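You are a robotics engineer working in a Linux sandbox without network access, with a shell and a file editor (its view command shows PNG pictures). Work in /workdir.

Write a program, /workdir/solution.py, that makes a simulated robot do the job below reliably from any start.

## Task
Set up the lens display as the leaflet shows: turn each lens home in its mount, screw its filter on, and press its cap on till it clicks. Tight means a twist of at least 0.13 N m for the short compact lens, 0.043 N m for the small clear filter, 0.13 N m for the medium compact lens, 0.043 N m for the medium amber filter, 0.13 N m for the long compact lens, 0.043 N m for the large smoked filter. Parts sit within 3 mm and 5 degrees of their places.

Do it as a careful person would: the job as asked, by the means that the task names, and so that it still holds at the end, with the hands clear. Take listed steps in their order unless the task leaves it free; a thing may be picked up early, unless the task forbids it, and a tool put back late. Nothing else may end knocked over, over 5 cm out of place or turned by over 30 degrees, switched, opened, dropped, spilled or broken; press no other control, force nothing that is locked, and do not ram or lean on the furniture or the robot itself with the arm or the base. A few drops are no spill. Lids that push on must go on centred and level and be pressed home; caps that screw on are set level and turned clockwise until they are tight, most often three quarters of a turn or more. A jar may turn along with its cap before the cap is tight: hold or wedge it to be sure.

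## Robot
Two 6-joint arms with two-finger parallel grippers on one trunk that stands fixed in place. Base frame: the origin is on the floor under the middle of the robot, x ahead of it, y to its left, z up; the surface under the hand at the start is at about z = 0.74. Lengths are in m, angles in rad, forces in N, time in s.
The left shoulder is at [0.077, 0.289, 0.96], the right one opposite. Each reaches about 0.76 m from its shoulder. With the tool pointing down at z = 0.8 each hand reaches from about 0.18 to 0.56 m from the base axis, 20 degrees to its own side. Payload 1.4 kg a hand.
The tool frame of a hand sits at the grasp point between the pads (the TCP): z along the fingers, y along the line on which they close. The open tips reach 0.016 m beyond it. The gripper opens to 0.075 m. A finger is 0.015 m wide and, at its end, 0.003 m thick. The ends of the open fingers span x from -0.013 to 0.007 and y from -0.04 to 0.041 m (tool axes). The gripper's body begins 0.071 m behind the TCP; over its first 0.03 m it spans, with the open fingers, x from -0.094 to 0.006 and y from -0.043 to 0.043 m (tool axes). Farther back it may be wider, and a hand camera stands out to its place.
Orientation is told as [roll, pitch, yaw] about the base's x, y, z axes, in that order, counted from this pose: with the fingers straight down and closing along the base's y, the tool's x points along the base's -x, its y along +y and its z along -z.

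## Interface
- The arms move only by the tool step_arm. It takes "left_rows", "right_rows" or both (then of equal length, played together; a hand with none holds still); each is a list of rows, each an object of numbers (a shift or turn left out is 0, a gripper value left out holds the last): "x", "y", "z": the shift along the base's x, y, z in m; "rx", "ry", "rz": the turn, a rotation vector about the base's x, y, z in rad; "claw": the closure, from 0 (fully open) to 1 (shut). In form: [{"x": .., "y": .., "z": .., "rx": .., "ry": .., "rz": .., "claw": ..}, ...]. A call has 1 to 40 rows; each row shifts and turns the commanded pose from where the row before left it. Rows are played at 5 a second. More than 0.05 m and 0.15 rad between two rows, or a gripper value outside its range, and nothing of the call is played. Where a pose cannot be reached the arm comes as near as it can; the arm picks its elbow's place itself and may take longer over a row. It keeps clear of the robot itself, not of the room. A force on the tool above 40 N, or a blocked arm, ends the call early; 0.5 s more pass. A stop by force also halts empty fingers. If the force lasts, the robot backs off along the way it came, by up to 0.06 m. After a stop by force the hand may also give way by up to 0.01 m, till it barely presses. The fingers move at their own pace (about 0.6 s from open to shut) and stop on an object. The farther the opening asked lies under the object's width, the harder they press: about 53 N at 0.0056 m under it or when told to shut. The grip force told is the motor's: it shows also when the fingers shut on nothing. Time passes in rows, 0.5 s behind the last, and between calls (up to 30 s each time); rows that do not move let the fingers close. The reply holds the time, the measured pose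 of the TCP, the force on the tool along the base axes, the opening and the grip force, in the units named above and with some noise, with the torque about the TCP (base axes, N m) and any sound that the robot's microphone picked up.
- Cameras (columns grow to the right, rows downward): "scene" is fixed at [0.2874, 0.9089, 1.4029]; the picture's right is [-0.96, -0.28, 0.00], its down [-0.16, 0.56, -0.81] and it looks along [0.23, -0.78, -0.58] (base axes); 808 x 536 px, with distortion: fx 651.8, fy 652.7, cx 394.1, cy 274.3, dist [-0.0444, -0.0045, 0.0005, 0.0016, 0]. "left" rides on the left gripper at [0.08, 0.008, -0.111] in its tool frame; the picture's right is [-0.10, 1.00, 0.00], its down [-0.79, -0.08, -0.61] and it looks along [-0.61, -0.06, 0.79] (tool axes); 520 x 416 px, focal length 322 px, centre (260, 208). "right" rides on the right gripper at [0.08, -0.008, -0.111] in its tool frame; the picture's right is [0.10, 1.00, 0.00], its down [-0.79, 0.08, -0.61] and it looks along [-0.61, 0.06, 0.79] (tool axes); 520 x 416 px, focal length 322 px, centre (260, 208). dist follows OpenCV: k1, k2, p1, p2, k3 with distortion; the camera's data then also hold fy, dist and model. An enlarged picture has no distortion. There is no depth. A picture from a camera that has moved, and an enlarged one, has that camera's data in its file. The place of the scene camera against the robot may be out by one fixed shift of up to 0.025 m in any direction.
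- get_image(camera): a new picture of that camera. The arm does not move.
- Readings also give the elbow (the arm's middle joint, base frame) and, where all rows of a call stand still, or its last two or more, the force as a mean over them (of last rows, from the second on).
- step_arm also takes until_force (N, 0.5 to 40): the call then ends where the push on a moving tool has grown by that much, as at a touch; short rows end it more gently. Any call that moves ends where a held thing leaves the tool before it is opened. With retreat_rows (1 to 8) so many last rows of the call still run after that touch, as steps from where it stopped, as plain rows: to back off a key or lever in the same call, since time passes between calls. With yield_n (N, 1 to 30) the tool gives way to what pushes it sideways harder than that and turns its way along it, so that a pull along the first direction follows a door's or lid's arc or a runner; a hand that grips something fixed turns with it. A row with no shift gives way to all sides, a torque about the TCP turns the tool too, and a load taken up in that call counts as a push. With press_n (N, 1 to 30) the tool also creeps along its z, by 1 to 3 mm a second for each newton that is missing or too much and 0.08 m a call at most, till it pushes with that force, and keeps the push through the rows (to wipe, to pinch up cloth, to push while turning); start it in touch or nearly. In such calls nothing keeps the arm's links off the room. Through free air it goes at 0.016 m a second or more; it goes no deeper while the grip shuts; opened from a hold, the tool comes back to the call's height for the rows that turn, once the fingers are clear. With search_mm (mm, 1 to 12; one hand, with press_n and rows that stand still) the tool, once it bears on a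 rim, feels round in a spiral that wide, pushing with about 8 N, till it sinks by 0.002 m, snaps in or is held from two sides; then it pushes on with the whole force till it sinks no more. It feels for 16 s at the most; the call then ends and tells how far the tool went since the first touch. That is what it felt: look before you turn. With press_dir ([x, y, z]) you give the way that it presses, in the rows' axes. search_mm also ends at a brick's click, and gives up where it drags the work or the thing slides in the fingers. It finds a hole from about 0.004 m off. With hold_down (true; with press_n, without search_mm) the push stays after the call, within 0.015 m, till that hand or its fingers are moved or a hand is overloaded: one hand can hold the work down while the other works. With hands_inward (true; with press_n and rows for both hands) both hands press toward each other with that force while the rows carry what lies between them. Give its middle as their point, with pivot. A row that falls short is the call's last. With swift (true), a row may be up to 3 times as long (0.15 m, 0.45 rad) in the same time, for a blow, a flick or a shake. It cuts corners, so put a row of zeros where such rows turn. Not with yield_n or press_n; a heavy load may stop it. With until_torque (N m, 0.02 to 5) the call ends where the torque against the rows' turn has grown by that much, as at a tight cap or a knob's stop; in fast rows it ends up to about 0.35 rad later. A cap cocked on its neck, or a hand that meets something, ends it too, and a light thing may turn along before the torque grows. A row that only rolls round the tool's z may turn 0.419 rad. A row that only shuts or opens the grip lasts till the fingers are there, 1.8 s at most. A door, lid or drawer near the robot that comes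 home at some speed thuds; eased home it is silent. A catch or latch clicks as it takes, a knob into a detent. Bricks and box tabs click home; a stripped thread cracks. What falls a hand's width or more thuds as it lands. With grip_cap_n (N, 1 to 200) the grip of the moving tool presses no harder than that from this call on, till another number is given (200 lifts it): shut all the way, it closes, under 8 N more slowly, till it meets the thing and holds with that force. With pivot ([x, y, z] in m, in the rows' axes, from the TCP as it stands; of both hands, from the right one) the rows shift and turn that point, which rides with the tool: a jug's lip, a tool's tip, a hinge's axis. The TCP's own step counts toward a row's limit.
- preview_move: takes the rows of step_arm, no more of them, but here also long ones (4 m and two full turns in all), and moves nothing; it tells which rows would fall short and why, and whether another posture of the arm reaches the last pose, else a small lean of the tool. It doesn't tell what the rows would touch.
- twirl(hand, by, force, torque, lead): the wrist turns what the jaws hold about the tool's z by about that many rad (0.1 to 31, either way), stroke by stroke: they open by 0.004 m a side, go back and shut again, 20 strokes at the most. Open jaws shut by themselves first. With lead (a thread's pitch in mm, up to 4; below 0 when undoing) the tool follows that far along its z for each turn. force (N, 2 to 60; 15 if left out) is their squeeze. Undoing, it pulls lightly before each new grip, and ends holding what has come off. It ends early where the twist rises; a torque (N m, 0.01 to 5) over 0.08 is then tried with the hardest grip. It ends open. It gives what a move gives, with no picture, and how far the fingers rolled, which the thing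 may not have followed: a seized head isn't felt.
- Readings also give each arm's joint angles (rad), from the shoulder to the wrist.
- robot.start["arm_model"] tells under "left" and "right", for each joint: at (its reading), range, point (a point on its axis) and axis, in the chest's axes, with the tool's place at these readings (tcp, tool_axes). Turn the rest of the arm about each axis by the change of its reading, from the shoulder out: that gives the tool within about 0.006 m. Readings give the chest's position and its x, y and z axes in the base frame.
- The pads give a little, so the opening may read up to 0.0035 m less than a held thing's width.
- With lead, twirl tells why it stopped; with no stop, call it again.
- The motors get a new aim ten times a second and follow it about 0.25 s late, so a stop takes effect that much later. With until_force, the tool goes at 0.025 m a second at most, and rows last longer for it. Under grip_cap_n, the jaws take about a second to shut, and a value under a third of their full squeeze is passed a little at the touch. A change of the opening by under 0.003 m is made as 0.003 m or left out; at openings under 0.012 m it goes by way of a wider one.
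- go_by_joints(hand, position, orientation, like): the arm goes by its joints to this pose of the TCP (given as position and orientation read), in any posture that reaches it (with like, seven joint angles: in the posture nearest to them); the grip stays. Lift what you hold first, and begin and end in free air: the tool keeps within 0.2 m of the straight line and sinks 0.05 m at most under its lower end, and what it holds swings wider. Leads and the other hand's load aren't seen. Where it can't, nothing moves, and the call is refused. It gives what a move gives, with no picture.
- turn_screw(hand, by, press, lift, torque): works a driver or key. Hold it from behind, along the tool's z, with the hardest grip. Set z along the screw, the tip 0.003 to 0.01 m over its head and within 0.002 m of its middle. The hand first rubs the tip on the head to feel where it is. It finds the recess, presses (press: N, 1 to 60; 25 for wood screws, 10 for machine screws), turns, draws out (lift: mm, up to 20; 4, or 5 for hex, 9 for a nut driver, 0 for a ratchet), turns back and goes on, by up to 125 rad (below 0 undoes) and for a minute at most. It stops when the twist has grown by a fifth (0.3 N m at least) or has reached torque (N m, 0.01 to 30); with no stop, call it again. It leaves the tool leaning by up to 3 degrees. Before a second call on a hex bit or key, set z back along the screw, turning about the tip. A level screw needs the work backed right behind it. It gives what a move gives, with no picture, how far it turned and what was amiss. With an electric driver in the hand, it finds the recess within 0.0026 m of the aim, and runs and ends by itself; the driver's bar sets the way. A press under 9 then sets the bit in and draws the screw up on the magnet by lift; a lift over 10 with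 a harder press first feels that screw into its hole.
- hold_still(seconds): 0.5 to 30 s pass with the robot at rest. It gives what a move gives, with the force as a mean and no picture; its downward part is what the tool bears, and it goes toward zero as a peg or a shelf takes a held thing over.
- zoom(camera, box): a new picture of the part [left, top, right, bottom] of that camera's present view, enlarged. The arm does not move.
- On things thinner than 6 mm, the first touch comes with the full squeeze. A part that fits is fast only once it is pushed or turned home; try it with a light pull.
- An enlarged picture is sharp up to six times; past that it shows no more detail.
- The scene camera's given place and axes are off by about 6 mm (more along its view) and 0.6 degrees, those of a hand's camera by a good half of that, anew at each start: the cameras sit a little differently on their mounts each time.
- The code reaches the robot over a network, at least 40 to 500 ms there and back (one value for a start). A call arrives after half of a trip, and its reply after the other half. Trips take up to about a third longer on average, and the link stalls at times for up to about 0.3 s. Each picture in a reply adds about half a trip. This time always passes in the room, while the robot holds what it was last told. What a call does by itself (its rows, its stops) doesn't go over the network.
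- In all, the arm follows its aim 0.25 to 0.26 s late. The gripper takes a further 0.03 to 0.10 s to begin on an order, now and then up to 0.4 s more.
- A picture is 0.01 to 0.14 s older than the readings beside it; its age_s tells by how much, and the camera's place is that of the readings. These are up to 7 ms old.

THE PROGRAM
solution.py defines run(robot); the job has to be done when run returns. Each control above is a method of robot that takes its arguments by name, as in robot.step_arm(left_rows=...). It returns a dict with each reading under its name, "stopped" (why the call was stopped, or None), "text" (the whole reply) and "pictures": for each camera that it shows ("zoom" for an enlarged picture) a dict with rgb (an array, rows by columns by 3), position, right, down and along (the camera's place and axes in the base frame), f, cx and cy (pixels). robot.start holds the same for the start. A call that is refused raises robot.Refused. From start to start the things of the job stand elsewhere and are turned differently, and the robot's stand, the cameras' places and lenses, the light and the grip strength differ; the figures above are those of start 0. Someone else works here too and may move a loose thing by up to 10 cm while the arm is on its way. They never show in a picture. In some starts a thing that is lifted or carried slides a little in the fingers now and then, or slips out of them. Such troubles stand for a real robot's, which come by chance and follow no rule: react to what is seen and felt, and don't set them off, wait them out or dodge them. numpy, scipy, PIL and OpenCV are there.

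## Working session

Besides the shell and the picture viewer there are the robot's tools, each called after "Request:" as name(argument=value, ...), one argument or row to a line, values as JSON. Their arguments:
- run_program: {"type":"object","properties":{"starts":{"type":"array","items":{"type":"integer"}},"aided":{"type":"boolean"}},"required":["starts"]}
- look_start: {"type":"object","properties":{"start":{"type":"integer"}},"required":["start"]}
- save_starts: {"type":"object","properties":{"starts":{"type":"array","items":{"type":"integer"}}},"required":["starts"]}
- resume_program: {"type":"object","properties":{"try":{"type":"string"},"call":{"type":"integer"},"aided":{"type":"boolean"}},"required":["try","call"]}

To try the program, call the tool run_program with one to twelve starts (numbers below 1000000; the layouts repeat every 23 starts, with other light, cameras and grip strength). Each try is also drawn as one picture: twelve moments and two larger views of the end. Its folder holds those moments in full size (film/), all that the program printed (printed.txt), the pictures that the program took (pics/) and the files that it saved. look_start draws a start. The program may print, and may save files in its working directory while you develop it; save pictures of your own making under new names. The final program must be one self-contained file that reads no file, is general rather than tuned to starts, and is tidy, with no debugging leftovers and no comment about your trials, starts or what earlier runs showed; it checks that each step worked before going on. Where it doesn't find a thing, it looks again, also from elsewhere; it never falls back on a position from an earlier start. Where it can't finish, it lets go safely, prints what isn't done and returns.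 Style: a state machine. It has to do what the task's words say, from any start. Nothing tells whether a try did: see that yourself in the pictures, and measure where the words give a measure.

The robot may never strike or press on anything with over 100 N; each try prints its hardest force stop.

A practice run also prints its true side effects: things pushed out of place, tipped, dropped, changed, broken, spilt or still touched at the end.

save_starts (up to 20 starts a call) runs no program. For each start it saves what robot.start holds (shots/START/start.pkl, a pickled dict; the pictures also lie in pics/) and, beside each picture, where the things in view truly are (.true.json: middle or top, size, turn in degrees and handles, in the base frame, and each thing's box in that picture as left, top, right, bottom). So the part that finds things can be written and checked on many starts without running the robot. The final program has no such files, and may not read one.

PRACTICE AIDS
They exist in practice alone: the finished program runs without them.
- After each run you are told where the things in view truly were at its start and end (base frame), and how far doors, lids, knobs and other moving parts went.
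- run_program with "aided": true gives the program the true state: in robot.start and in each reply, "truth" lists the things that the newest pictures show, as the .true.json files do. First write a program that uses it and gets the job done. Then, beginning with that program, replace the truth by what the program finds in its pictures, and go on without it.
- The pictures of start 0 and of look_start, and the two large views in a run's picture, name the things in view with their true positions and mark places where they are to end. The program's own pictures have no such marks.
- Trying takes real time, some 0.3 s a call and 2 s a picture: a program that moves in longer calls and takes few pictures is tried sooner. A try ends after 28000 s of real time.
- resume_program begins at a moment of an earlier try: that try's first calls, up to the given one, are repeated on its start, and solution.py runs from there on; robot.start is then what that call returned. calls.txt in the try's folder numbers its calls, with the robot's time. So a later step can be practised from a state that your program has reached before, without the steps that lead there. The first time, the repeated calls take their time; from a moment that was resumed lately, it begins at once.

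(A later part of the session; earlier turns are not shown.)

```bash
cd /workdir/src; cat p3*.py; cat log_wrap.py build.py
```

```text
# ---------------------------------------------------------------------------------------------------------------
# The things of the job
# ---------------------------------------------------------------------------------------------------------------

def cylinder_distance(points, radius, low, high):
    out = length(points[..., :2]) - radius
    over = np.abs(points[..., 2] - (low + high) / 2) - (high - low) / 2
    return np.hypot(np.maximum(out, 0), np.maximum(over, 0)) + np.minimum(np.maximum(out, over), 0)


class Solid:
    """A thing that the hand must keep clear of."""

    @staticmethod
    def penalty(fingers, body):
        """The cost of coming this near with the fingers and with the rest of the hand."""
        return lack(fingers, 0.003, 0.012) + lack(body, 0.006, 0.03)


class Part(Solid):
    """A round part. Its origin is the middle of its front face and its z points out of that face."""
    is_round = True

    def __init__(self, name, radius, height, weight, cylinders):
        self.name, self.radius, self.height, self.weight, self.cylinders = name, radius, height, weight, cylinders
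        self.pose = None
        self.base = self.rider = None
        self.lifted = self.seated = self.done = False
        self.turned = 0

    @property
    def middle(self):
        return self.pose @ (UP * -self.height / 2)

    def distance(self, points):
        return cylinder_distance((points - self.pose.p) @ self.pose.R, self.radius, -self.height, 0)

    def lens(self):
        """The lens that this part is, or belongs on."""
        return self.base.lens() if isinstance(self.base, Part) else self

    def riders(self):
        """The parts that sit on this one."""
        return [self.rider, *self.rider.riders()] if self.rider and self.rider.seated else []

    def hull(self):
        """Points on the rims of the part, in its own frame."""
        (barrel, shoulder, _), (foot, _, _) = self.cylinders[-2:]
        return np.concatenate([spokes(10) * r + UP * z for r, z in ((self.radius, 0), (barrel, shoulder), (foot, -self.height))])

    def resting_height(self, axis):
        """Height of the origin when the part stands on the table with its axis this way."""
        return TABLE + max(r * length(axis[:2]) - z * axis[2] for r, low, high in self.cylinders for z in (low, high))

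    @staticmethod
    def grip(heading, lean, depth):
        """Tool poses in the part's frame. `depth` behind the front face lies the middle of the pads or, in a
        shallow grip, the lowest corner of the fingertips."""
        heading, lean, depth = np.broadcast_arrays(heading, lean, depth)
        shallow, R = depth < 0.0085, tool_axes(heading, lean)
        x = -0.002 + shallow * 0.005 * np.minimum(lean / (35 * DEG), 1)
        pad = np.stack([x, 0 * x, np.where(shallow, Fingers.TIP, 0.005)], -1)
        height = shallow * (0.0065 - x) * np.sin(lean) - depth
        return Pose(np.multiply.outer(height, UP) - (R @ pad[..., None])[..., 0], R)


class Lens(Part):
    BAND = (-0.00695, -0.00195)
    entry, slack, proud, least_turn, most_turn, twist = 0.006, 0, 0.003, 25 * DEG, 200 * DEG, 0.17

    def __init__(self, name, radius, height, colour):
        knurl, rear = -(height - 0.006) / 2, 0.0078 - height
        self.barrel = [(radius - 0.0011, self.BAND[1], 0), (radius, *self.BAND),
                       (radius, knurl, self.BAND[0]), (radius - 0.0007, rear, knurl)]
        super().__init__(name, radius, height, 25 * height, self.barrel + [(0.017, -height, rear)])
        self.colour, self.bite = colour, min(height / 3, 0.02)

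    def edges(self, eye):
        band = [circle(self.radius + out, z, UP * up, self.colour).where(facing(eye, self.radius, z) > 0.12)
                for z, out, up in zip(self.BAND, (0.0001, -0.0005), (1, -1))]
        cylinders, top = list(self.cylinders), 0
        for disc in self.riders():
            top += disc.rise + disc.slack
            cylinders += [(r, low + top, high + top) for r, low, high in disc.cylinders[:-1]]
        outline = silhouette(cylinders, eye)
        mirrors_table = not self.lifted and length(eye) < 0.2 and unit(eye)[2] > 0.7
        lowest = self.BAND[0] - 0.001 if mirrors_table else -self.height
        edges = band + [outline.where((length(outline.points[:, :2]) > 0.02) & (outline.points[:, 2] > lowest))]
        if self.seated:
            deck = Rail.DECK - Rail.FLOOR - self.height
            ring = circle(Rail.RING, deck, -SPOKES, self.colour)
            solid = [(r + 0.0004, low, high) for r, low, high in cylinders + [(Rail.COLLAR, deck, deck + 0.008)]]
            edges.append(ring.where(~meets(eye, ring.points, Pose(), solid)))
        return edges

    def seat(self):
        """Where the lens belongs, on its rail."""
        return self.base.mount(self.colour).shifted(UP * self.height)

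    def matches(self, fit):
        return (fit.share() > (0.4 if self.lifted else 0.5) and fit.count() > 45
                and fit.count(self.colour) >= 0.4 * fit.sought.get(self.colour, 0) - 4)


class Disc(Part):
    """A filter or a cap: a thin ring to grip, with a thread or a plug under it."""

    def __init__(self, name, radius, ring, plug, bevel):
        face = [(radius - bevel, -bevel, 0)] if bevel else []
        super().__init__(name, radius, ring + plug, 0.1,
                         face + [(radius, -ring, -bevel), (radius - 0.002, -ring - plug, -ring)])
        self.entry = plug

    def edges(self, eye):
        return [silhouette(self.cylinders, eye)]

    def seat(self):
        """Where the disc belongs: `rise` above the front of its base."""
        return Pose(self.base.pose.p + UP * self.rise)

    def matches(self, fit):
        return fit.share() > 0.45 and fit.count() > 22


class Filter(Disc):
    rise, bite, proud, least_turn, most_turn, twist = 0.008, 0.005, 0.003, 270 * DEG, 1250 * DEG, 0.1

    def __init__(self, name, radius, glass):
        super().__init__(name, radius, 0.0073, 0.0022, 0)
        self.glass = glass
        self.bores = [(radius - 0.0018, 0), (radius - 0.00365, -0.0032), (radius - 0.00365, -self.height)]

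    @property
    def slack(self):
        """How far it stands proud before it is screwed down."""
        return 0 if self.done else 0.0013

    def edges(self, eye):
        """The outline and, where light comes through the glass, the edge of that bright window."""
        edges = super().edges(eye)
        if self.glass != "smoked" and not self.seated and eye[2] > 0.01:
            for radius, z in self.bores:
                rim = circle(radius, z, -SPOKES, "amber" if self.glass == "amber" else "light")
                open_view = [length((eye + (rim.points - eye) * (level - eye[2]) / (z - eye[2]))[:, :2]) < bore
                             for bore, level in self.bores if level != z]
                edges.append(rim.where(np.all(open_view, 0)))
        return edges


class Cap(Disc):
    rise, bite, slack, proud = 0.007, 0.0045, 0, 0.0045

    def __init__(self, name, radius):
        super().__init__(name, radius, 0.007, 0.002, 0.001)


class Rail(Solid):
    """Three mounts in a row. The origin is on the table under the middle one and x runs along the row."""
    name = "lens display rail"
    SPACING, DECK, FLOOR, TOP = 0.0929, 0.0156, 0.018, 0.0232
    RING, COLLAR, BORE = 0.0292, 0.0242, 0.0188
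    HALF_SIZE = np.array([0.145, 0.056, DECK])
    cylinders, is_round = (), False

    def __init__(self):
        self.pose, self.colours = None, ()

    def centre(self, colour):
        return X * self.SPACING * (self.colours.index(colour) - 1)

    def mount(self, colour):
        return Pose(self.pose @ (self.centre(colour) + UP * self.FLOOR))

    def edges(self, eye):
        edges = []
        for colour in self.colours:
            centre = self.centre(colour)
            ring = circle(self.RING, self.DECK, -SPOKES, colour, centre)
            open_view = ~meets(eye, ring.points, Pose(centre), [(self.COLLAR + 0.0015, self.DECK, self.TOP)])
            near = facing(eye, self.COLLAR, self.TOP, centre) > 0
            edges += [ring.where(open_view),
                      circle(self.COLLAR, self.TOP, SPOKES, colour, centre).where(open_view),
                      circle(self.BORE, self.TOP, SPOKES, "light", centre).where(near)]
        return edges

    def distance(self, points):
        points = np.abs((points - self.pose.p) @ self.pose.R)
        beyond = points - self.HALF_SIZE
        from_mount = points - np.multiply.outer(points[..., 0] > self.SPACING / 2, X * self.SPACING)
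        return np.minimum(length(np.maximum(beyond, 0)) + np.minimum(beyond.max(-1), 0),
                          cylinder_distance(from_mount, self.COLLAR, 0, self.TOP))

    def matches(self, fit):
        return fit.share() > 0.45 and max(fit.count(colour) for colour in self.colours) > 20


def make_things():
    """The rail, and the parts in the leaflet's order."""
    rail = Rail()
    lenses = [Lens("short lens", 0.025, 0.040, "yellow"), Lens("medium lens", 0.027, 0.054, "green"),
              Lens("long lens", 0.029, 0.078, "blue")]
    filters = [Filter("clear filter", 0.0208, "clear"), Filter("amber filter", 0.0243, "amber"),
               Filter("smoked filter", 0.0273, "smoked")]
    caps = [Cap("small cap", 0.0212), Cap("medium cap", 0.0247), Cap("large cap", 0.0277)]
    for lens, glass, cap in zip(lenses, filters, caps):
        lens.base, glass.base, cap.base = rail, lens, glass
        lens.rider, glass.rider = glass, cap
    return rail, lenses + filters + caps


class Bore:
    """The dark hole of a mount, against which a lens's outline does not show."""
    cylinders = [(Rail.BORE + 0.0005, 0.005, 0.0055)]

    def __init__(self, pose):
        self.pose = pose


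class Table:
    @staticmethod
    def distance(points):
        return points[..., 2] - TABLE

    @staticmethod
    def penalty(fingers, body):
        return lack(fingers, 0.001, 0.003) + 2 * lack(body, 0.01, 0.045)


class Leaflet:
    """The leaning wall that stands for the leaflet at the back of the table."""

    @staticmethod
    def distance(points):
        return np.maximum(0.65 + 0.4 * (points[..., 2] - TABLE) - points[..., 0], np.abs(points[..., 1] - 0.15) - 0.25)

    @staticmethod
    def penalty(fingers, body):
        return 20 * np.maximum(-body, 0)


class Fingers:
    """The gripper in its tool frame at a given opening."""
    TIP, is_round = 0.016, False
    FRONT = np.array([[0.0065, 0.0032, 0.014], [0.0065, 0.0043, 0.008], [0.0065, 0.0057, 0], [0.0065, 0.0073, -0.008],
                      [0.0065, 0.0093, -0.016], [0.0065, 0.0154, -0.03], [0.0065, 0.0227, -0.045],
                      [0.0065, 0.034, -0.066]])
    BACK = np.array([[-0.0065, 0, 0.0135], [-0.0188, 0.0001, 0], [-0.0325, 0.0011, -0.015], [-0.0459, 0.002, -0.03],
                     [-0.078, 0.003, -0.066]])
    END = np.array([[-0.004, 0.0003, TIP], [0.004, 0.0003, TIP], [0.0065, 0.001, TIP], [0.0065, 0.002, TIP]])

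    def __init__(self, gap):
        self.gap = gap

    def placed(self, points, side):
        return (points + Y * self.gap / 2) * [1, side, 1]

    def edges(self, eye):
        edges = []
        for side in (-1, 1):
            for corners, count, rise in ((self.FRONT[:6], 40, Y * side), (self.BACK[:4], 30, -Y * side),
                                         (self.END[:2], 8, -Y * side), (self.END[2:], 6, UP)):
                along = np.concatenate([[0], np.cumsum(length(np.diff(corners, axis=0)))])
                points = np.stack([np.interp(np.linspace(0, along[-1], count), along, c) for c in corners.T], 1)
                points = self.placed(points, side)
                edges.append(Edges(points, unit(np.gradient(points, axis=0)), rise, "light"))
        return edges

    def screens(self, margin):
        """Convex point sets that cover the gripper as its camera sees it."""
        tip = np.concatenate([self.END, self.FRONT[:5], self.BACK[:3], self.FRONT[4:5] * [1, 0, 1]])
        root = np.concatenate([self.FRONT[4:], self.BACK[2:], self.FRONT[4:] * [1, 0, 1]])
        body = np.stack(grid([-0.094, 0.008], [-0.06, 0.06], [-0.085, -0.062]), 1)
        pad = np.concatenate([np.eye(3), -np.eye(3)])[:, None] * margin
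        return [(points + pad).reshape(-1, 3)
                for points in [body] + [self.placed(piece, side) for piece in (tip, root) for side in (-1, 1)]]

    def points(self):
        """Points on the fingers' edges."""
        corners = np.concatenate([self.END[[0, 3]], self.FRONT[[2, 4, 5, 6, 7]], self.BACK[1:]])
        return np.concatenate([self.placed(corners, side) for side in (-1, 1)])


# ======== development logging (not part of the final program) ========
import pickle, time, traceback, zlib
NAMES={'short lens':'short compact lens','medium lens':'medium compact lens','long lens':'long compact lens','clear filter':'small clear filter','amber filter':'medium amber filter','smoked filter':'large smoked filter','small cap':'small pinch cap','medium cap':'medium pinch cap','large cap':'large pinch cap','lens display rail':'lens display rail'}
TRACE=[]; LOGF=[]; FITS=[]; TRUTH={}; CUR={'n':0,'clock':0,'job':None}; SNAP={}
def mm(v): return '['+' '.join('%.1f'%(x*1000) for x in np.ravel(v))+']'
def log(*a): LOGF.append('%4d %6.1f '%(CUR['n'],CUR['clock'])+' '.join(str(x) for x in a))
class Spy:
    def __init__(s,robot): s._r=robot; s.start=robot.start; s.Refused=robot.Refused
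    def __getattr__(s,name):
        f=getattr(s._r,name)
        def call(**k):
            r=f(**k); CUR['n']+=1; CUR['clock']=r.get('clock',CUR['clock'])
            for t in r.get('truth') or []: TRUTH[t['name']]=t
            tx=r.get('text',''); j=CUR['job']
            if j and j.part and j.arm:
                a=j.arm; pic=list(r.get('pictures',{}).values()) if name in('zoom','get_image') else []; t=TRUTH.get(NAMES[j.part.name])
                TRACE.append(dict(n=CUR['n'],call=name,clock=r.get('clock'),hand=a.hand,part=j.part.name,pos=r.get(a.hand+'_position'),ori=r.get(a.hand+'_orientation'),cam=[(p['position'],p['right'],p['down'],p['along'],p.get('age_s')) for p in pic],true=t and (t['centre'],t['tilt'],t['yaw']),hold=(a.hold.p,a.hold.R) if a.held else None,offsets=a.offsets,shift=a.shift,aim=a.aim,F=r.get(a.hand+'_ft_force')))
            if name=='step_arm':
                h='left' if 'left_rows' in k else 'right'
                snd=[l for l in tx.split('\n') if any(w in l.lower() for w in ('sound','click','thud','crack','heard'))]
                if r['stopped'] or snd: log('      !',r['stopped'],snd)
                if CUR.get('verbose'): log('        rows',len(k[h+'_rows']),'F',r[h+'_ft_force'],'T',r[h+'_wrist_torque'],'gap',r[h+'_finger_gap'],'z %.4f'%r[h+'_position'][2])
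            return r
        return call
def wrap(cls,name,after=None,before=None):
    f=getattr(cls,name)
    def g(self,*a,**k):
        n=CUR['n']; b=before(self,*a,**k) if before else None
        r=f(self,*a,**k)
        if after: after(self,r,CUR['n']-n,b,*a,**k)
        return r
    g.__name__=name; setattr(cls,name,g)
def tr(p):
    t=TRUTH.get(NAMES[p.name]); return '' if not t else 'true %s tilt %s yaw %s'%(mm(t['centre']),t['tilt'],t['yaw'])
def snap(j):
    r=[a.robot for a in j.arms]; pics=j.pictures; j.robot=None; j.pictures=[]
    for a in j.arms: a.robot=None; a.reply={k:v for k,v in a.reply.items() if k!='pictures'}; a.first_picture=dict(a.first_picture,rgb=np.zeros((416,520,0),np.uint8))
    c=j.clutter; room=c and c.room
    if c: c.room=np.float16(room)
    b=pickle.dumps(plain(j,{}))
    if c: c.room=room
    j.robot=r[0]; j.pictures=pics
    for a in j.arms: a.robot=r[0]
    return b
def plain(o,memo):
    if id(o) in memo: return memo[id(o)]
    if isinstance(o,(Job,Arm,Part,Rail,Pose,Move,View,Clutter)):
        d={'__cls':type(o).__name__}; memo[id(o)]=d
        for k,v in o.__dict__.items():
            if not callable(v): d[k]=plain(v,memo)
        return d
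    if isinstance(o,list): return [plain(x,memo) for x in o]
    if isinstance(o,tuple): return tuple(plain(x,memo) for x in o)
    return o
def unplain(o,memo):
    if id(o) in memo: return memo[id(o)]
    if isinstance(o,dict) and '__cls' in o:
        x=object.__new__(globals()[o['__cls']]); memo[id(o)]=x
        for k,v in o.items():
            if k!='__cls': setattr(x,k,unplain(v,memo))
        return x
    if isinstance(o,list): return [unplain(x,memo) for x in o]
    if isinstance(o,tuple): return tuple(unplain(x,memo) for x in o)
    return o
def enter(name):
    def before(j):
        p=j.part; log('==',name,p.name if p else '',j.arm.hand if j.arm else '',(mm(p.middle) if p.pose is not None else 'nowhere')+' '+tr(p) if p else '')
        CUR['verbose']=name in VERBOSE
        if name not in ('survey','calibrate'): SNAP[CUR['n'],name]=snap(j)
    return before
for s_ in STATES: wrap(Job,s_,before=enter(s_))
def after_plan(j,r,n,b):
    m=j.move
    if m: log('   move',m.arm.hand,'lean %.0f cost %.1f'%(math.acos(-m.grip.axis[2])/DEG*np.sign(1e-6-m.grip.R[2,0]),m.cost),'seat' if m.place is None else mm(m.place.p)+str(m.place.axis.round(1)),'spots',len(j.free()))
wrap(Job,'plan',after_plan)
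def after_cal(j,r,n,b):
    for a in j.arms: log('   ',a.hand,(a.offsets/DEG).round(1),mm(a.shift))
    for p in j.parts: log('   ',p.name,'nowhere' if p.pose is None else mm(p.middle)+str(p.pose.axis.round(2)),tr(p))
    pickle.dump([(a.hand,q,p) for a,q,p in j.pictures],open('survey.pkl','wb'))
wrap(Job,'calibrate',after_cal)
_fit_pose=fit_pose; LAST=[]
def fit_pose(*a,**k):
    f=_fit_pose(*a,**k); LAST.append(f); return f
def keep(view,j,**k):
    FITS.append(dict(n=CUR['n'],jpg=cv2.imencode('.png',view.rgb)[1],f=view.f,centre=view.centre,camera=(view.camera.p,view.camera.R),white=view.white,screens=view.screens,job=snap(j),**k))
def after_match(j,f,n,b,view,shape,guess,reach,spread,tilts=()):
    held=j.arm.held is shape and not shape.seated; ok=shape.matches(f)
    log('    match#%d'%len(FITS),shape.name,'held' if held else '','OK' if ok else 'FAIL','%.2f %d'%(f.share(),f.count()),'d',mm(f.pose.p-guess.p),'tilt %.1f'%(angle_between(f.pose.axis,guess.axis)/DEG))
    keep(view,j,kind='match',shape=shape.name,guess=(guess.p,guess.R),fit=(f.pose.p,f.pose.R),reach=reach,spread=spread,ok=ok,truth=dict(TRUTH))
wrap(Job,'match',after_match,lambda *a,**k:LAST.clear())
LEADS=[]
wrap(Arm,'nudge',lambda a,r,n,b,goal,point:LEADS.append((CUR['n'],a.hand,b,a.q,a.aim-a.give(a.q,a.load),a.pose@point-goal@point)),lambda a,*x:a.q)
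def after_sync(a,r,n,b):
    if length(a.pose.p-b[0].p)>0.002: log('    sync moved',mm(a.pose.p-b[0].p),'lead',(b[1]/DEG).round(1),((a.aim-a.q)/DEG).round(1))
wrap(Arm,'sync',after_sync,lambda a:(a.pose,a.aim-a.q))
wrap(Job,'sits',lambda j,r,n,b:log('    sits',r))
def after_search(j,r,n,b,views,wanted):
    if len(views)==1:
        p=wanted[0]; log('    search#%d'%len(FITS),p.name,'nowhere' if p.pose is None else mm(p.middle)+str(p.pose.axis.round(2)),tr(p))
        keep(views[0],j,kind='search',shape=p.name,fit=None if p.pose is None else (p.pose.p,p.pose.R),ok=p.pose is not None)
    LAST.clear()
wrap(Job,'search',after_search)
def after_settle(a,r,n,b,goal,across,height,point=np.zeros(3)): log('    settle',b,'->',mm(a.pose@point-goal@point),'rot %.1f'%(length(a.pose.gap_to(goal)[3:])/DEG),'calls',n)
wrap(Arm,'settle',after_settle,lambda a,goal,across,height,point=np.zeros(3):mm(a.pose@point-goal@point))
wrap(Arm,'lower',lambda a,r,n,b,goal,push:log('    lower',mm(a.pose.p-goal.p),'rot %.1f'%(length(a.pose.gap_to(goal)[3:])/DEG),'calls',n,tr(a.held) if a.held else ''))
wrap(Arm,'set_gap',lambda a,r,n,b,gap,squeeze=None:log('    grip',mm(a.gap),a.reply[a.hand+'_grasp_force'],'moved',mm(a.pose.p-b)) if gap==0 else None,lambda a,*x,**k:a.pose.p)
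def after_follow(a,r,n,b,poses,load=None,**o):
    if load is not None and load[2]==-3.5: SEG.append('%.0f%s:%.2f'%((0.5-rotvec(a.pose.R@b.R.T)[2])%(2*math.pi)/DEG-0.5/DEG,'' if not r else '*' if 'torque' in r else '!',a.twist))
SEG=[]
wrap(Arm,'follow',after_follow,lambda a,*x,**k:a.pose)
wrap(Job,'stroke',lambda j,r,n,b,grips:log('    stroke %d of %d'%(r[0]*5,len(grips.p)*5-5),'FIRM' if r[1] else '','lean %.0f'%(math.acos(-j.arm.pose.axis[2])/DEG),' '.join(SEG),'gap',mm(j.arm.gap),tr(j.part)),lambda *a:SEG.clear())
wrap(Arm,'rest',lambda a,r,n,b:log('    rest calls',n,mm(a.pose.p-b)) if n>1 else None,lambda a:a.pose.p)
wrap(Job,'over_seat',lambda j,r,n,b,offset:log('    over_seat shift',mm(r.p-j.arm.placing(j.part.seat()).p-offset)) if length(r.p-j.arm.placing(j.part.seat()).p-offset)>1e-4 else None)
wrap(Job,'sight_held',lambda j,r,n,b:log('    bite',mm((j.arm.hold.inverse()@Fingers(j.arm.gap).points())[:,2].min()),'lean %.0f'%(math.acos(-j.arm.hold.axis[2])/DEG)))
wrap(Arm,'press',lambda a,r,n,b,load,rows=2,at=None:log('    press',load[:3],'moved',mm(a.pose.p-at.p),'rot %.1f'%(length(a.pose.gap_to(at)[3:])/DEG),'F',a.reply[a.hand+'_ft_force'],'gap',mm(a.gap)) if at is not None else None)
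_print=print
def print(*a): log('PRINT',*a); _print(*a)
class Halt(Exception): pass
def run(robot):
    spy=Spy(robot); j=Job(spy) if RESUME is None else unplain(pickle.loads(zlib.decompress(RESUME[2])),{})
    CUR['job']=j
    try:
        if RESUME is None: j.run()
        else:
            CUR['n']=RESUME[0]; j.robot=spy
            for a in j.arms: a.robot=spy
            j.survey=getattr(j,RESUME[1]); j.run()
    except Halt: log('halt')
    except Exception: log(traceback.format_exc()); _print(traceback.format_exc()[-600:])
    open('log.txt','w').write('\n'.join(LOGF)+'\n'); pickle.dump(dict(fits=FITS,snap=SNAP,leads=LEADS,trace=TRACE),open('fits.pkl','wb'))
"""build.py [final] [resume=RUN:call:state] [verbose=a,b] [extra=file] [parts=N]"""
import sys,glob,pickle,zlib,re
o=dict(a.split('=',1) if '=' in a else (a,1) for a in sys.argv[1:])
s=''.join(open(f).read() for f in sorted(glob.glob('/workdir/src/p[0-9]_*.py')))
if 'final' not in o:
    res=None
    if 'resume' in o:
        run,n,st=o['resume'].split(':'); S=pickle.load(open(glob.glob(f'/workdir/runs/{run}*/fits.pkl')[0],'rb'))['snap']; res=(int(n),st,zlib.compress(S[int(n),st]))
    job=s[s.index('    # States: getting to know'):]; states=[n for n in re.findall(r'\n    def (\w+)\(self\):',job)]
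    s+='\nRESUME=%r\nVERBOSE=%r\nSTATES=%r\n'%(res,o.get('verbose','').split(','),states)+open('/workdir/src/log_wrap.py').read()
    if 'parts' in o: s+='''
def halt_(j):
    if len(j.waiting)<=9-%s: raise Halt
wrap(Job,'next_part',before=halt_)
'''%o['parts']
    if 'extra' in o: s+=open(o['extra']).read()
compile(s,'s','exec'); open('/workdir/solution.py','w').write(s); print(len(s.split('\n')),'lines')
```

```bash
cd /workdir/src; cat tr.py; python tr.py 33_15 264 292 | cut -c1-200; grep -n "long lens" ../runs/033_start15/log.txt | head -30 | cut -c1-200; ls ../runs/033_start15 ../runs/033_start15/film
```

```text
from dv import *
np.set_printoptions(precision=1,suppress=True,linewidth=200)
run,st=sys.argv[1].split('_'); lo,hi=map(int,sys.argv[2:4])
D=pickle.load(open(f'/workdir/runs/{int(run):03d}_start{st}/fits.pkl','rb'))
for t in D['trace']:
    if lo<=t['n']<=hi and t['pos'] is not None:
        T=Pose(t['pos'],turn(UP,t['ori'][2])@turn(Y,t['ori'][1])@turn(X,t['ori'][0])@FINGERS_DOWN); q=inverse(t['hand'],T)
        print(t['n'],t['call'][:8],t['clock'],T.p*1000,'q',q/DEG,'prev aim',t['aim']/DEG,'F',t['F'])
265 step_arm 445.4 [643.8 483.6 793.3] q [-11.7  69.2  45.   39.5 125.1  75.2] prev aim [-11.2  68.6  46.   40.3 126.   76.3] F [0.5, -0.2, -0.8]
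266 step_arm 446.6 [643.9 481.9 792.3] q [-11.6  69.3  44.9  39.6 125.2  75.4] prev aim [-12.1  70.4  44.   40.  124.9  74.8] F [-1.7, 0.3, -0.4]
267 step_arm 447.9 [643.4 485.1 792.5] q [-11.9  69.2  45.1  39.3 125.1  75.1] prev aim [-11.7  69.2  45.   39.5 125.1  75.2] F [-0.2, -0.4, -0.2]
268 step_arm 448.9 [643.9 484.2 792.1] q [-11.8  69.4  44.8  39.4 125.2  75.2] prev aim [-12.2  70.3  44.2  39.5 125.1  74.7] F [-1.0, -0.4, -0.5]
269 step_arm 450.8 [651.6 505.7 771. ] q [-13.7  77.7  32.9  42.5 124.4  73.3] prev aim [-11.9  69.2  45.1  39.3 125.1  75.1] F [-3.2, -0.5, 1.6]
270 hold_sti 452.2 [652.5 506.1 772.1] q [-13.7  78.   32.1  42.9 124.5  73.3] prev aim [-14.1  78.9  32.   42.3 123.9  72.7] F [-0.7, 0.5, 0.7]
271 hold_sti 453.6 [652.4 506.2 772. ] q [-13.8  78.   32.2  42.8 124.4  73.3] prev aim [-14.1  78.9  32.   42.3 123.9  72.7] F [-1.1, -0.1, 0.4]
273 step_arm 455.4 [651.7 512.8 766.1] q [-14.8  81.1  26.5  46.1 122.6  73.8] prev aim [-14.1  78.9  32.   42.3 123.9  72.7] F [-0.3, 0.3, 0.9]
274 step_arm 456.6 [654.5 511.9 764.2] q [-14.6  82.6  24.2  46.6 123.2  74.1] prev aim [-15.   81.   28.6  44.6 122.3  74. ] F [3.6, 1.0, 1.1]
275 step_arm 457.8 [657.4 513.4 766.7] q [-14.6  83.4  22.1  47.2 123.3  74.1] prev aim [-14.4  82.5  25.3  46.7 123.3  74.7] F [-1.5, -0.2, 0.6]
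276 step_arm 459.1 [652.9 511.5 769.6] q [-14.6  83.5  20.7  49.9 123.3  74.8] prev aim [-14.6  82.6  24.2  46.6 123.2  74.1] F [-0.4, 0.0, 0.2]
277 step_arm 460.3 [656.5 512.6 767.8] q [-14.5  85.1  18.4  49.9 123.5  74.8] prev aim [-14.3  82.6  21.8  48.9 123.   75.1] F [0.2, 0.4, 2.3]
278 step_arm 461.7 [655.9 512.6 768.9] q [-14.5  84.8  18.6  50.1 123.5  75.2] prev aim [-14.3  84.3  22.2  48.3 123.   75.1] F [-1.1, 0.3, 3.9]
279 step_arm 463.0 [662.3 514.1 779.6] q [-14.5  81.1  24.7  45.4 123.5  75.2] prev aim [-14.3  84.3  20.3  51.  122.9  75.5] F [-2.4, 0.5, 2.7]
280 step_arm 464.6 [656.8 513.  769.3] q [-14.7  82.3  23.8  46.8 123.   74.7] prev aim [-14.2  85.4  20.6  51.3 122.8  75.5] F [1.7, 0.7, 2.4]
281 step_arm 466.1 [654.  511.1 764.6] q [-14.5  83.5  22.1  48.3 123.3  74.5] prev aim [-14.7  83.8  22.9  49.1 122.3  74.2] F [-2.3, -0.1, 0.5]
282 step_arm 467.2 [662.1 515.2 774.7] q [-14.6  83.   21.8  46.6 123.6  74.6] prev aim [-14.4  84.1  22.6  49.4 123.4  74.2] F [2.1, -0.3, 1.8]
283 step_arm 469.0 [653.3 511.  767.8] q [-14.5  83.   22.3  48.7 123.3  74.6] prev aim [-14.5  83.5  22.1  48.3 123.3  74.5] F [-0.1, 0.1, 2.2]
284 step_arm 470.1 [655.1 512.1 766.4] q [-14.5  82.9  23.1  47.4 123.3  74.5] prev aim [-14.3  83.8  22.3  50.5 122.9  74.5] F [-1.8, -0.3, 1.3]
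285 step_arm 471.2 [653.  511.8 763.2] q [-14.6  83.6  22.1  48.3 123.2  74.4] prev aim [-14.3  84.1  22.7  48.2 122.9  74.5] F [-1.4, 1.0, 0.9]
286 step_arm 472.3 [653.4 513.3 764.9] q [-14.6  85.7  17.4  51.  123.4  74.4] prev aim [-14.3  84.3  22.6  48.7 122.7  74.5] F [0.0, -0.6, 0.6]
287 step_arm 474.4 [656.9 512.5 766.1] q [-14.5  84.   21.2  48.  123.6  74.5] prev aim [-14.6  83.6  22.1  48.3 123.2  74.4] F [0.0, -0.7, 1.8]
288 step_arm 476.6 [626.2 506.  770.8] q [-14.6  82.3  21.   57.7 123.7  74.7] prev aim [-14.6  83.6  22.1  48.3 123.2  74.4] F [2.0, -0.1, -1.5]
289 step_arm 484.2 [400.4 565.7 820.6] q [-47.3  51.7  69.6  69.6  51.3 -92.8] prev aim [-14.6  80.6  22.2  58.3 123.9  74.5] F [0.0, 0.2, -1.5]
290 go_by_jo 485.3 [400.3 565.6 820.5] q [-47.3  51.6  69.8  69.5  51.3 -92.6] prev aim [-47.6  51.9  69.5  70.   49.5 -93.5] F [0.4, 0.2, -1.9]
291 hold_sti 486.6 [400.2 565.6 820.4] q [-47.3  51.7  69.6  69.7  51.3 -92.7] prev aim [-47.6  51.9  69.5  70.   49.5 -93.5] F [0.1, -0.1, -2.0]
9:  82  124.1     long lens [690.7 528.4 759.0][ 0.05  1.   -0.02] true [681.0 513.0 769.0] tilt 90 yaw -92.0
77: 224  364.6 == find long lens left [690.7 528.4 759.0] true [681.0 513.0 769.0] tilt 90 yaw -92.0
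79: 229  372.2     search#16 long lens [683.3 525.9 767.4][-0.01  1.    0.01] true [681.0 513.0 769.0] tilt 90 yaw -92.0
80: 229  372.2 == plan long lens left [683.3 525.9 767.4] true [681.0 513.0 769.0] tilt 90 yaw -92.0
81: 229  372.2 == roll long lens left [683.3 525.9 767.4] true [681.0 513.0 769.0] tilt 90 yaw -92.0
82: 233  377.8     match#17 long lens  OK 0.76 83 d [0.1 -0.4 -0.9] tilt 1.1
85: 243  398.2 == plan long lens left [660.7 525.7 767.0] true [649.0 514.0 769.0] tilt 90 yaw 178.0
86: 243  398.2 == roll long lens left [660.7 525.7 767.0] true [649.0 514.0 769.0] tilt 90 yaw 178.0
87: 247  402.4     match#18 long lens  OK 0.74 81 d [-10.5 -4.3 0.8] tilt 0.6
90: 256  421.7 == plan long lens left [627.7 521.8 768.0] true [649.0 514.0 769.0] tilt 90 yaw 179.0
92: 256  421.7 == pick long lens left [627.7 521.8 768.0] true [649.0 514.0 769.0] tilt 90 yaw 179.0
93: 260  433.8     match#19 long lens  OK 0.67 120 d [22.1 2.6 1.3] tilt 0.7
94: 260  433.8 == plan long lens left [650.0 524.4 769.0] true [649.0 514.0 769.0] tilt 90 yaw 179.0
96: 260  433.8 == pick long lens left [650.0 524.4 769.0] true [649.0 514.0 769.0] tilt 90 yaw 179.0
97: 264  443.8     match#20 long lens  OK 0.79 132 d [0.5 -0.9 0.6] tilt 0.4
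100: 272  453.6     match#21 long lens  OK 0.50 67 d [-0.7 3.1 -2.6] tilt 2.2
103: 288  476.6 == carry long lens left [650.6 526.5 768.3] true [616.0 506.0 772.0] tilt 92 yaw 179.0
104: 292  486.6     match#22 long lens held OK 0.94 114 d [-0.0 -0.0 2.5] tilt 2.0
106: 292  486.6 == set_down long lens left [399.9 580.6 820.8] true [401.0 573.0 817.0] tilt 88 yaw 45.0
108: 299  496.9 == plan long lens left [399.8 580.4 771.4] true [396.0 569.0 769.0] tilt 90 yaw 44.0
110: 299  496.9 == pick long lens left [399.8 580.4 771.4] true [396.0 569.0 769.0] tilt 90 yaw 44.0
111: 303  506.9     match#23 long lens  OK 0.91 179 d [-4.5 -3.0 0.6] tilt 0.4
113: 309  514.4     match#24 long lens  OK 0.92 178 d [-2.2 1.9 -0.0] tilt 0.2
116: 313  521.4 == carry long lens left [393.1 579.3 771.8] true [393.0 568.0 811.0] tilt 90 yaw 44.0
117: 317  529.5     match#25 long lens held OK 0.80 90 d [0.4 0.2 1.3] tilt 0.4
119: 317  529.5 == set_down long lens left [478.8 619.1 830.2] true [481.0 610.0 829.0] tilt 1 yaw 165.0
121: 324  539.6 == plan long lens left [479.3 619.3 779.0] true [481.0 610.0 779.0] tilt 0 yaw 165.0
123: 324  539.6 == pick long lens left [479.3 619.3 779.0] true [481.0 610.0 779.0] tilt 0 yaw 165.0
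124: 328  545.4     match#26 long lens  OK 0.95 196 d [1.5 -0.8 1.1] tilt 0.3
127: 334  552.8     match#27 long lens  OK 0.94 195 d [-0.2 0.1 0.4] tilt 0.3
../runs/033_start15:
calls.txt
film
film.png
fits.pkl
log.txt
pics
printed.txt
solution.py
survey.pkl

../runs/033_start15/film:
00_0s.png
01_44s.png
02_97s.png
03_177s.png
04_282s.png
05_442s.png
06_676s.png
07_834s.png
08_1036s.png
09_1274s.png
10_1571s.png
11_1916s.png
```

```bash
cd /workdir/src; cat p1*.py; sed -n 76,104p ../runs/033_start15/log.txt | cut -c1-170
```

```text
"""Sets up the lens display: lenses into their mounts, filters screwed on, caps pressed on.

Every part is found with the hand cameras by laying a model of its edges over the pictures. The arms are soft
and their readings a little off, so each grasp and each insertion is corrected by a look from close by.
"""
import itertools
import math
from functools import cached_property

import cv2
import numpy as np
from scipy.optimize import least_squares
from scipy.spatial.transform import Rotation

# ---------------------------------------------------------------------------------------------------------------
# Geometry
# ---------------------------------------------------------------------------------------------------------------

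TABLE = 0.74
X, Y, UP = np.eye(3)
DEG = math.pi / 180


def length(v):
    return np.linalg.norm(v, axis=-1)


def unit(v):
    v = np.asarray(v, float)
    return v / np.maximum(length(v), 1e-12)[..., None]


def rot(v):
    """Rotation matrices from rotation vectors."""
    v = np.array(v, float)
    return Rotation.from_rotvec(v.reshape(-1, 3)).as_matrix().reshape(v.shape + (3,))


def turn(axis, angles):
    return rot(np.multiply.outer(angles, axis))


def rotvec(R):
    return Rotation.from_matrix(R.reshape(-1, 3, 3)).as_rotvec().reshape(R.shape[:-1])


def angle_between(a, b):
    return np.arctan2(length(np.cross(a, b)), (a * b).sum(-1))


def swing(a, b):
    """The rotation vector of the shortest turn from direction a to direction b."""
    normal = np.cross(a, b)
    return (unit(normal) if length(normal) > 1e-9 else X) * angle_between(a, b)


def spokes(count):
    angles = np.arange(count) * 2 * math.pi / count
    return np.stack([np.cos(angles), np.sin(angles), 0 * angles], 1)


def grid(*axes):
    """All combinations of the given values, one flat array for each axis."""
    return [a.ravel() for a in np.meshgrid(*axes, indexing="ij")]


def lack(value, least, plenty):
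    """0 where there is plenty, 1 at the least that will do, infinite below that."""
    return np.where(value < least, np.inf, np.clip((plenty - value) / (plenty - least), 0, 1) ** 2)


class Pose:
    """A place and a set of axes, or arrays of them."""

    def __init__(self, p=(0, 0, 0), R=np.eye(3)):
        p, R = np.array(p, float), np.array(R, float)
        count = np.broadcast_shapes(p.shape[:-1], R.shape[:-2])
        self.p, self.R = np.broadcast_to(p, count + (3,)), np.broadcast_to(R, count + (3, 3))

    def __matmul__(self, other):
        if isinstance(other, Pose):
            return Pose(self.p + (self.R @ other.p[..., None])[..., 0], self.R @ other.R)
        other = np.asarray(other, float)
        if other.ndim == 1:
            return self.p + self.R @ other
        return self.p[..., None, :] + other @ self.R.swapaxes(-1, -2)

    def __getitem__(self, index):
        return Pose(self.p[index], self.R[index])

    @property
    def axis(self):
        return self.R[..., 2]

    def inverse(self):
        back = self.R.swapaxes(-1, -2)
        return Pose(-(back @ self.p[..., None])[..., 0], back)

    def shifted(self, shift):
        return Pose(self.p + shift, self.R)

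    def turned(self, vector, about=None):
        about = self.p if about is None else about
        return Pose(about, rot(vector)) @ self.shifted(-about)

    def gap_to(self, other):
        """The shift and the rotation vector that lead from this pose to the other."""
        return np.concatenate([other.p - self.p, rotvec(other.R @ self.R.swapaxes(-1, -2))], -1)

    def moved(self, step):
        return Pose(self.p + step[..., :3], rot(step[..., 3:]) @ self.R)


def pointing(p, axis):
    return Pose(p, rot(swing(UP, axis)))


# ---------------------------------------------------------------------------------------------------------------
# Arm kinematics
# ---------------------------------------------------------------------------------------------------------------

SIDE = {"left": -1.0, "right": 1.0}
SHOULDER = {hand: np.array([0.06, -0.3 * side, 0.96]) for hand, side in SIDE.items()}
FINGERS_DOWN = np.diag([-1.0, 1.0, -1.0])
HIP, UPPER_ARM, FOREARM, WRIST, ELBOW_ZERO = 0.02, 0.264, 0.25224, 0.0739, 0.2402
WRIST_TO_TCP = np.array([0.044, 0, 0.1664])
JOINT_LOW = np.array([-2.583, -1.535, ELBOW_ZERO, -1.535, 0.035, -2.059])
JOINT_HIGH = np.array([3.019, 2.059, 3.054, 1.535, 3.106, 2.059])


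def tool_axes(heading, lean):
    """Axes of a tool whose fingers lean from straight down towards the heading."""
    return turn(UP, heading) @ turn(Y, -np.asarray(lean)) @ FINGERS_DOWN


def forward(hand, q):
    side = SIDE[hand]
    heading, upper, fore, wrist = side * q[..., 0], q[..., 1], q[..., 1:3].sum(-1) - ELBOW_ZERO, q[..., 1:4].sum(-1)
    out = HIP + UPPER_ARM * np.sin(upper) + FOREARM * np.sin(fore) + WRIST * np.sin(wrist)
    rise = UPPER_ARM * np.cos(upper) + FOREARM * np.cos(fore) + WRIST * np.cos(wrist)
    R = (turn(UP, heading) @ turn(Y, wrist - math.pi) @ turn(X, side * (math.pi / 2 - q[..., 4]))
         @ FINGERS_DOWN @ turn(UP, side * q[..., 5]))
    centre = np.stack([out * np.cos(heading), out * np.sin(heading), rise], -1)
    return Pose(SHOULDER[hand] + centre + R @ WRIST_TO_TCP, R)


def inverse(hand, pose):
    """Joint angles for the poses. Out of reach, the elbow's angle comes out beyond its straight position."""
    side = SIDE[hand]
    centre = pose.p - pose.R @ WRIST_TO_TCP - SHOULDER[hand]
    heading = np.arctan2(centre[..., 1], centre[..., 0])
    local = turn(UP, -heading) @ pose.R
    sway = np.arcsin(np.clip(local[..., 1, 2], -1, 1))
    wrist = np.arctan2(local[..., 0, 2], local[..., 2, 2]) % (2 * math.pi)
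    roll = (turn(Y, wrist - math.pi) @ turn(X, sway) @ FINGERS_DOWN).swapaxes(-1, -2) @ local
    out, rise = length(centre[..., :2]) - HIP - WRIST * np.sin(wrist), centre[..., 2] - WRIST * np.cos(wrist)
    cosine = (out ** 2 + rise ** 2 - UPPER_ARM ** 2 - FOREARM ** 2) / (2 * UPPER_ARM * FOREARM)
    bend = np.arccos(np.clip(cosine, -1, 1))
    upper = np.arctan2(out, rise) - np.arctan2(FOREARM * np.sin(bend), UPPER_ARM + FOREARM * np.cos(bend))
    elbow = bend + ELBOW_ZERO - np.maximum(cosine - 1, 0)
    return np.stack([side * heading, upper, elbow, wrist - upper - elbow, math.pi / 2 - side * sway,
                     side * np.arctan2(roll[..., 1, 0], roll[..., 0, 0])], -1)


def jacobian(hand, q):
    q = np.asarray(q)[..., None, :]
    return forward(hand, q).gap_to(forward(hand, q + 1e-5 * np.eye(6))).swapaxes(-1, -2) / 1e-5
 224  364.6 == next_part medium lens left [493.9 144.4 785.9] true [490.0 136.0 785.0] tilt 0 yaw 14.0
 224  364.6 == find long lens left [690.7 528.4 759.0] true [681.0 513.0 769.0] tilt 90 yaw -92.0
 228  372.2     rest calls 2 [0.5 -0.0 0.7]
 229  372.2     search#16 long lens [683.3 525.9 767.4][-0.01  1.    0.01] true [681.0 513.0 769.0] tilt 90 yaw -92.0
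 229  372.2 == plan long lens left [683.3 525.9 767.4] true [681.0 513.0 769.0] tilt 90 yaw -92.0
 229  372.2 == roll long lens left [683.3 525.9 767.4] true [681.0 513.0 769.0] tilt 90 yaw -92.0
 233  377.8     match#17 long lens  OK 0.76 83 d [0.1 -0.4 -0.9] tilt 1.1
 237  386.7     settle [-4.4 -0.0 2.6] -> [3.2 -0.6 2.8] rot 0.2 calls 2
 241  392.3     lower [0.6 -0.8 -1.1] rot 0.1 calls 4 
 243  398.2 == plan long lens left [660.7 525.7 767.0] true [649.0 514.0 769.0] tilt 90 yaw 178.0
 243  398.2 == roll long lens left [660.7 525.7 767.0] true [649.0 514.0 769.0] tilt 90 yaw 178.0
 247  402.4     match#18 long lens  OK 0.74 81 d [-10.5 -4.3 0.8] tilt 0.6
 251  411.3     settle [-1.1 -0.1 6.0] -> [1.0 1.5 3.2] rot 0.2 calls 2
 254  415.7     lower [0.6 -2.0 3.6] rot 0.4 calls 3 
 256  421.7 == plan long lens left [627.7 521.8 768.0] true [649.0 514.0 769.0] tilt 90 yaw 179.0
 256  421.7    move left lean 130 cost 6.4 [427.6 552.4 769.0][ 0.7 -0.7  0. ] spots 91
 256  421.7 == pick long lens left [627.7 521.8 768.0] true [649.0 514.0 769.0] tilt 90 yaw 179.0
 260  433.8     match#19 long lens  OK 0.67 120 d [22.1 2.6 1.3] tilt 0.7
 260  433.8 == plan long lens left [650.0 524.4 769.0] true [649.0 514.0 769.0] tilt 90 yaw 179.0
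 260  433.8    move left lean 130 cost 8.0 [427.6 552.4 769.0][ 0.7 -0.7  0. ] spots 91
 260  433.8 == pick long lens left [650.0 524.4 769.0] true [649.0 514.0 769.0] tilt 90 yaw 179.0
 264  443.8     match#20 long lens  OK 0.79 132 d [0.5 -0.9 0.6] tilt 0.4
 268  448.9     settle [0.8 -2.5 2.9] -> [0.9 -1.9 1.7] rot 0.4 calls 3
 271  453.6     rest calls 2 [0.8 0.5 1.0]
 272  453.6     match#21 long lens  OK 0.50 67 d [-0.7 3.1 -2.6] tilt 2.2
 286  472.3     settle [-0.7 -4.9 8.3] -> [0.3 2.3 1.1] rot 0.4 calls 14
 287  474.4     grip [57.1] 31.4 moved [3.4 -0.8 1.3]
 288  476.6 == carry long lens left [650.6 526.5 768.3] true [616.0 506.0 772.0] tilt 92 yaw 179.0
 292  486.6     match#22 long lens held OK 0.94 114 d [-0.0 -0.0 2.5] tilt 2.0
```

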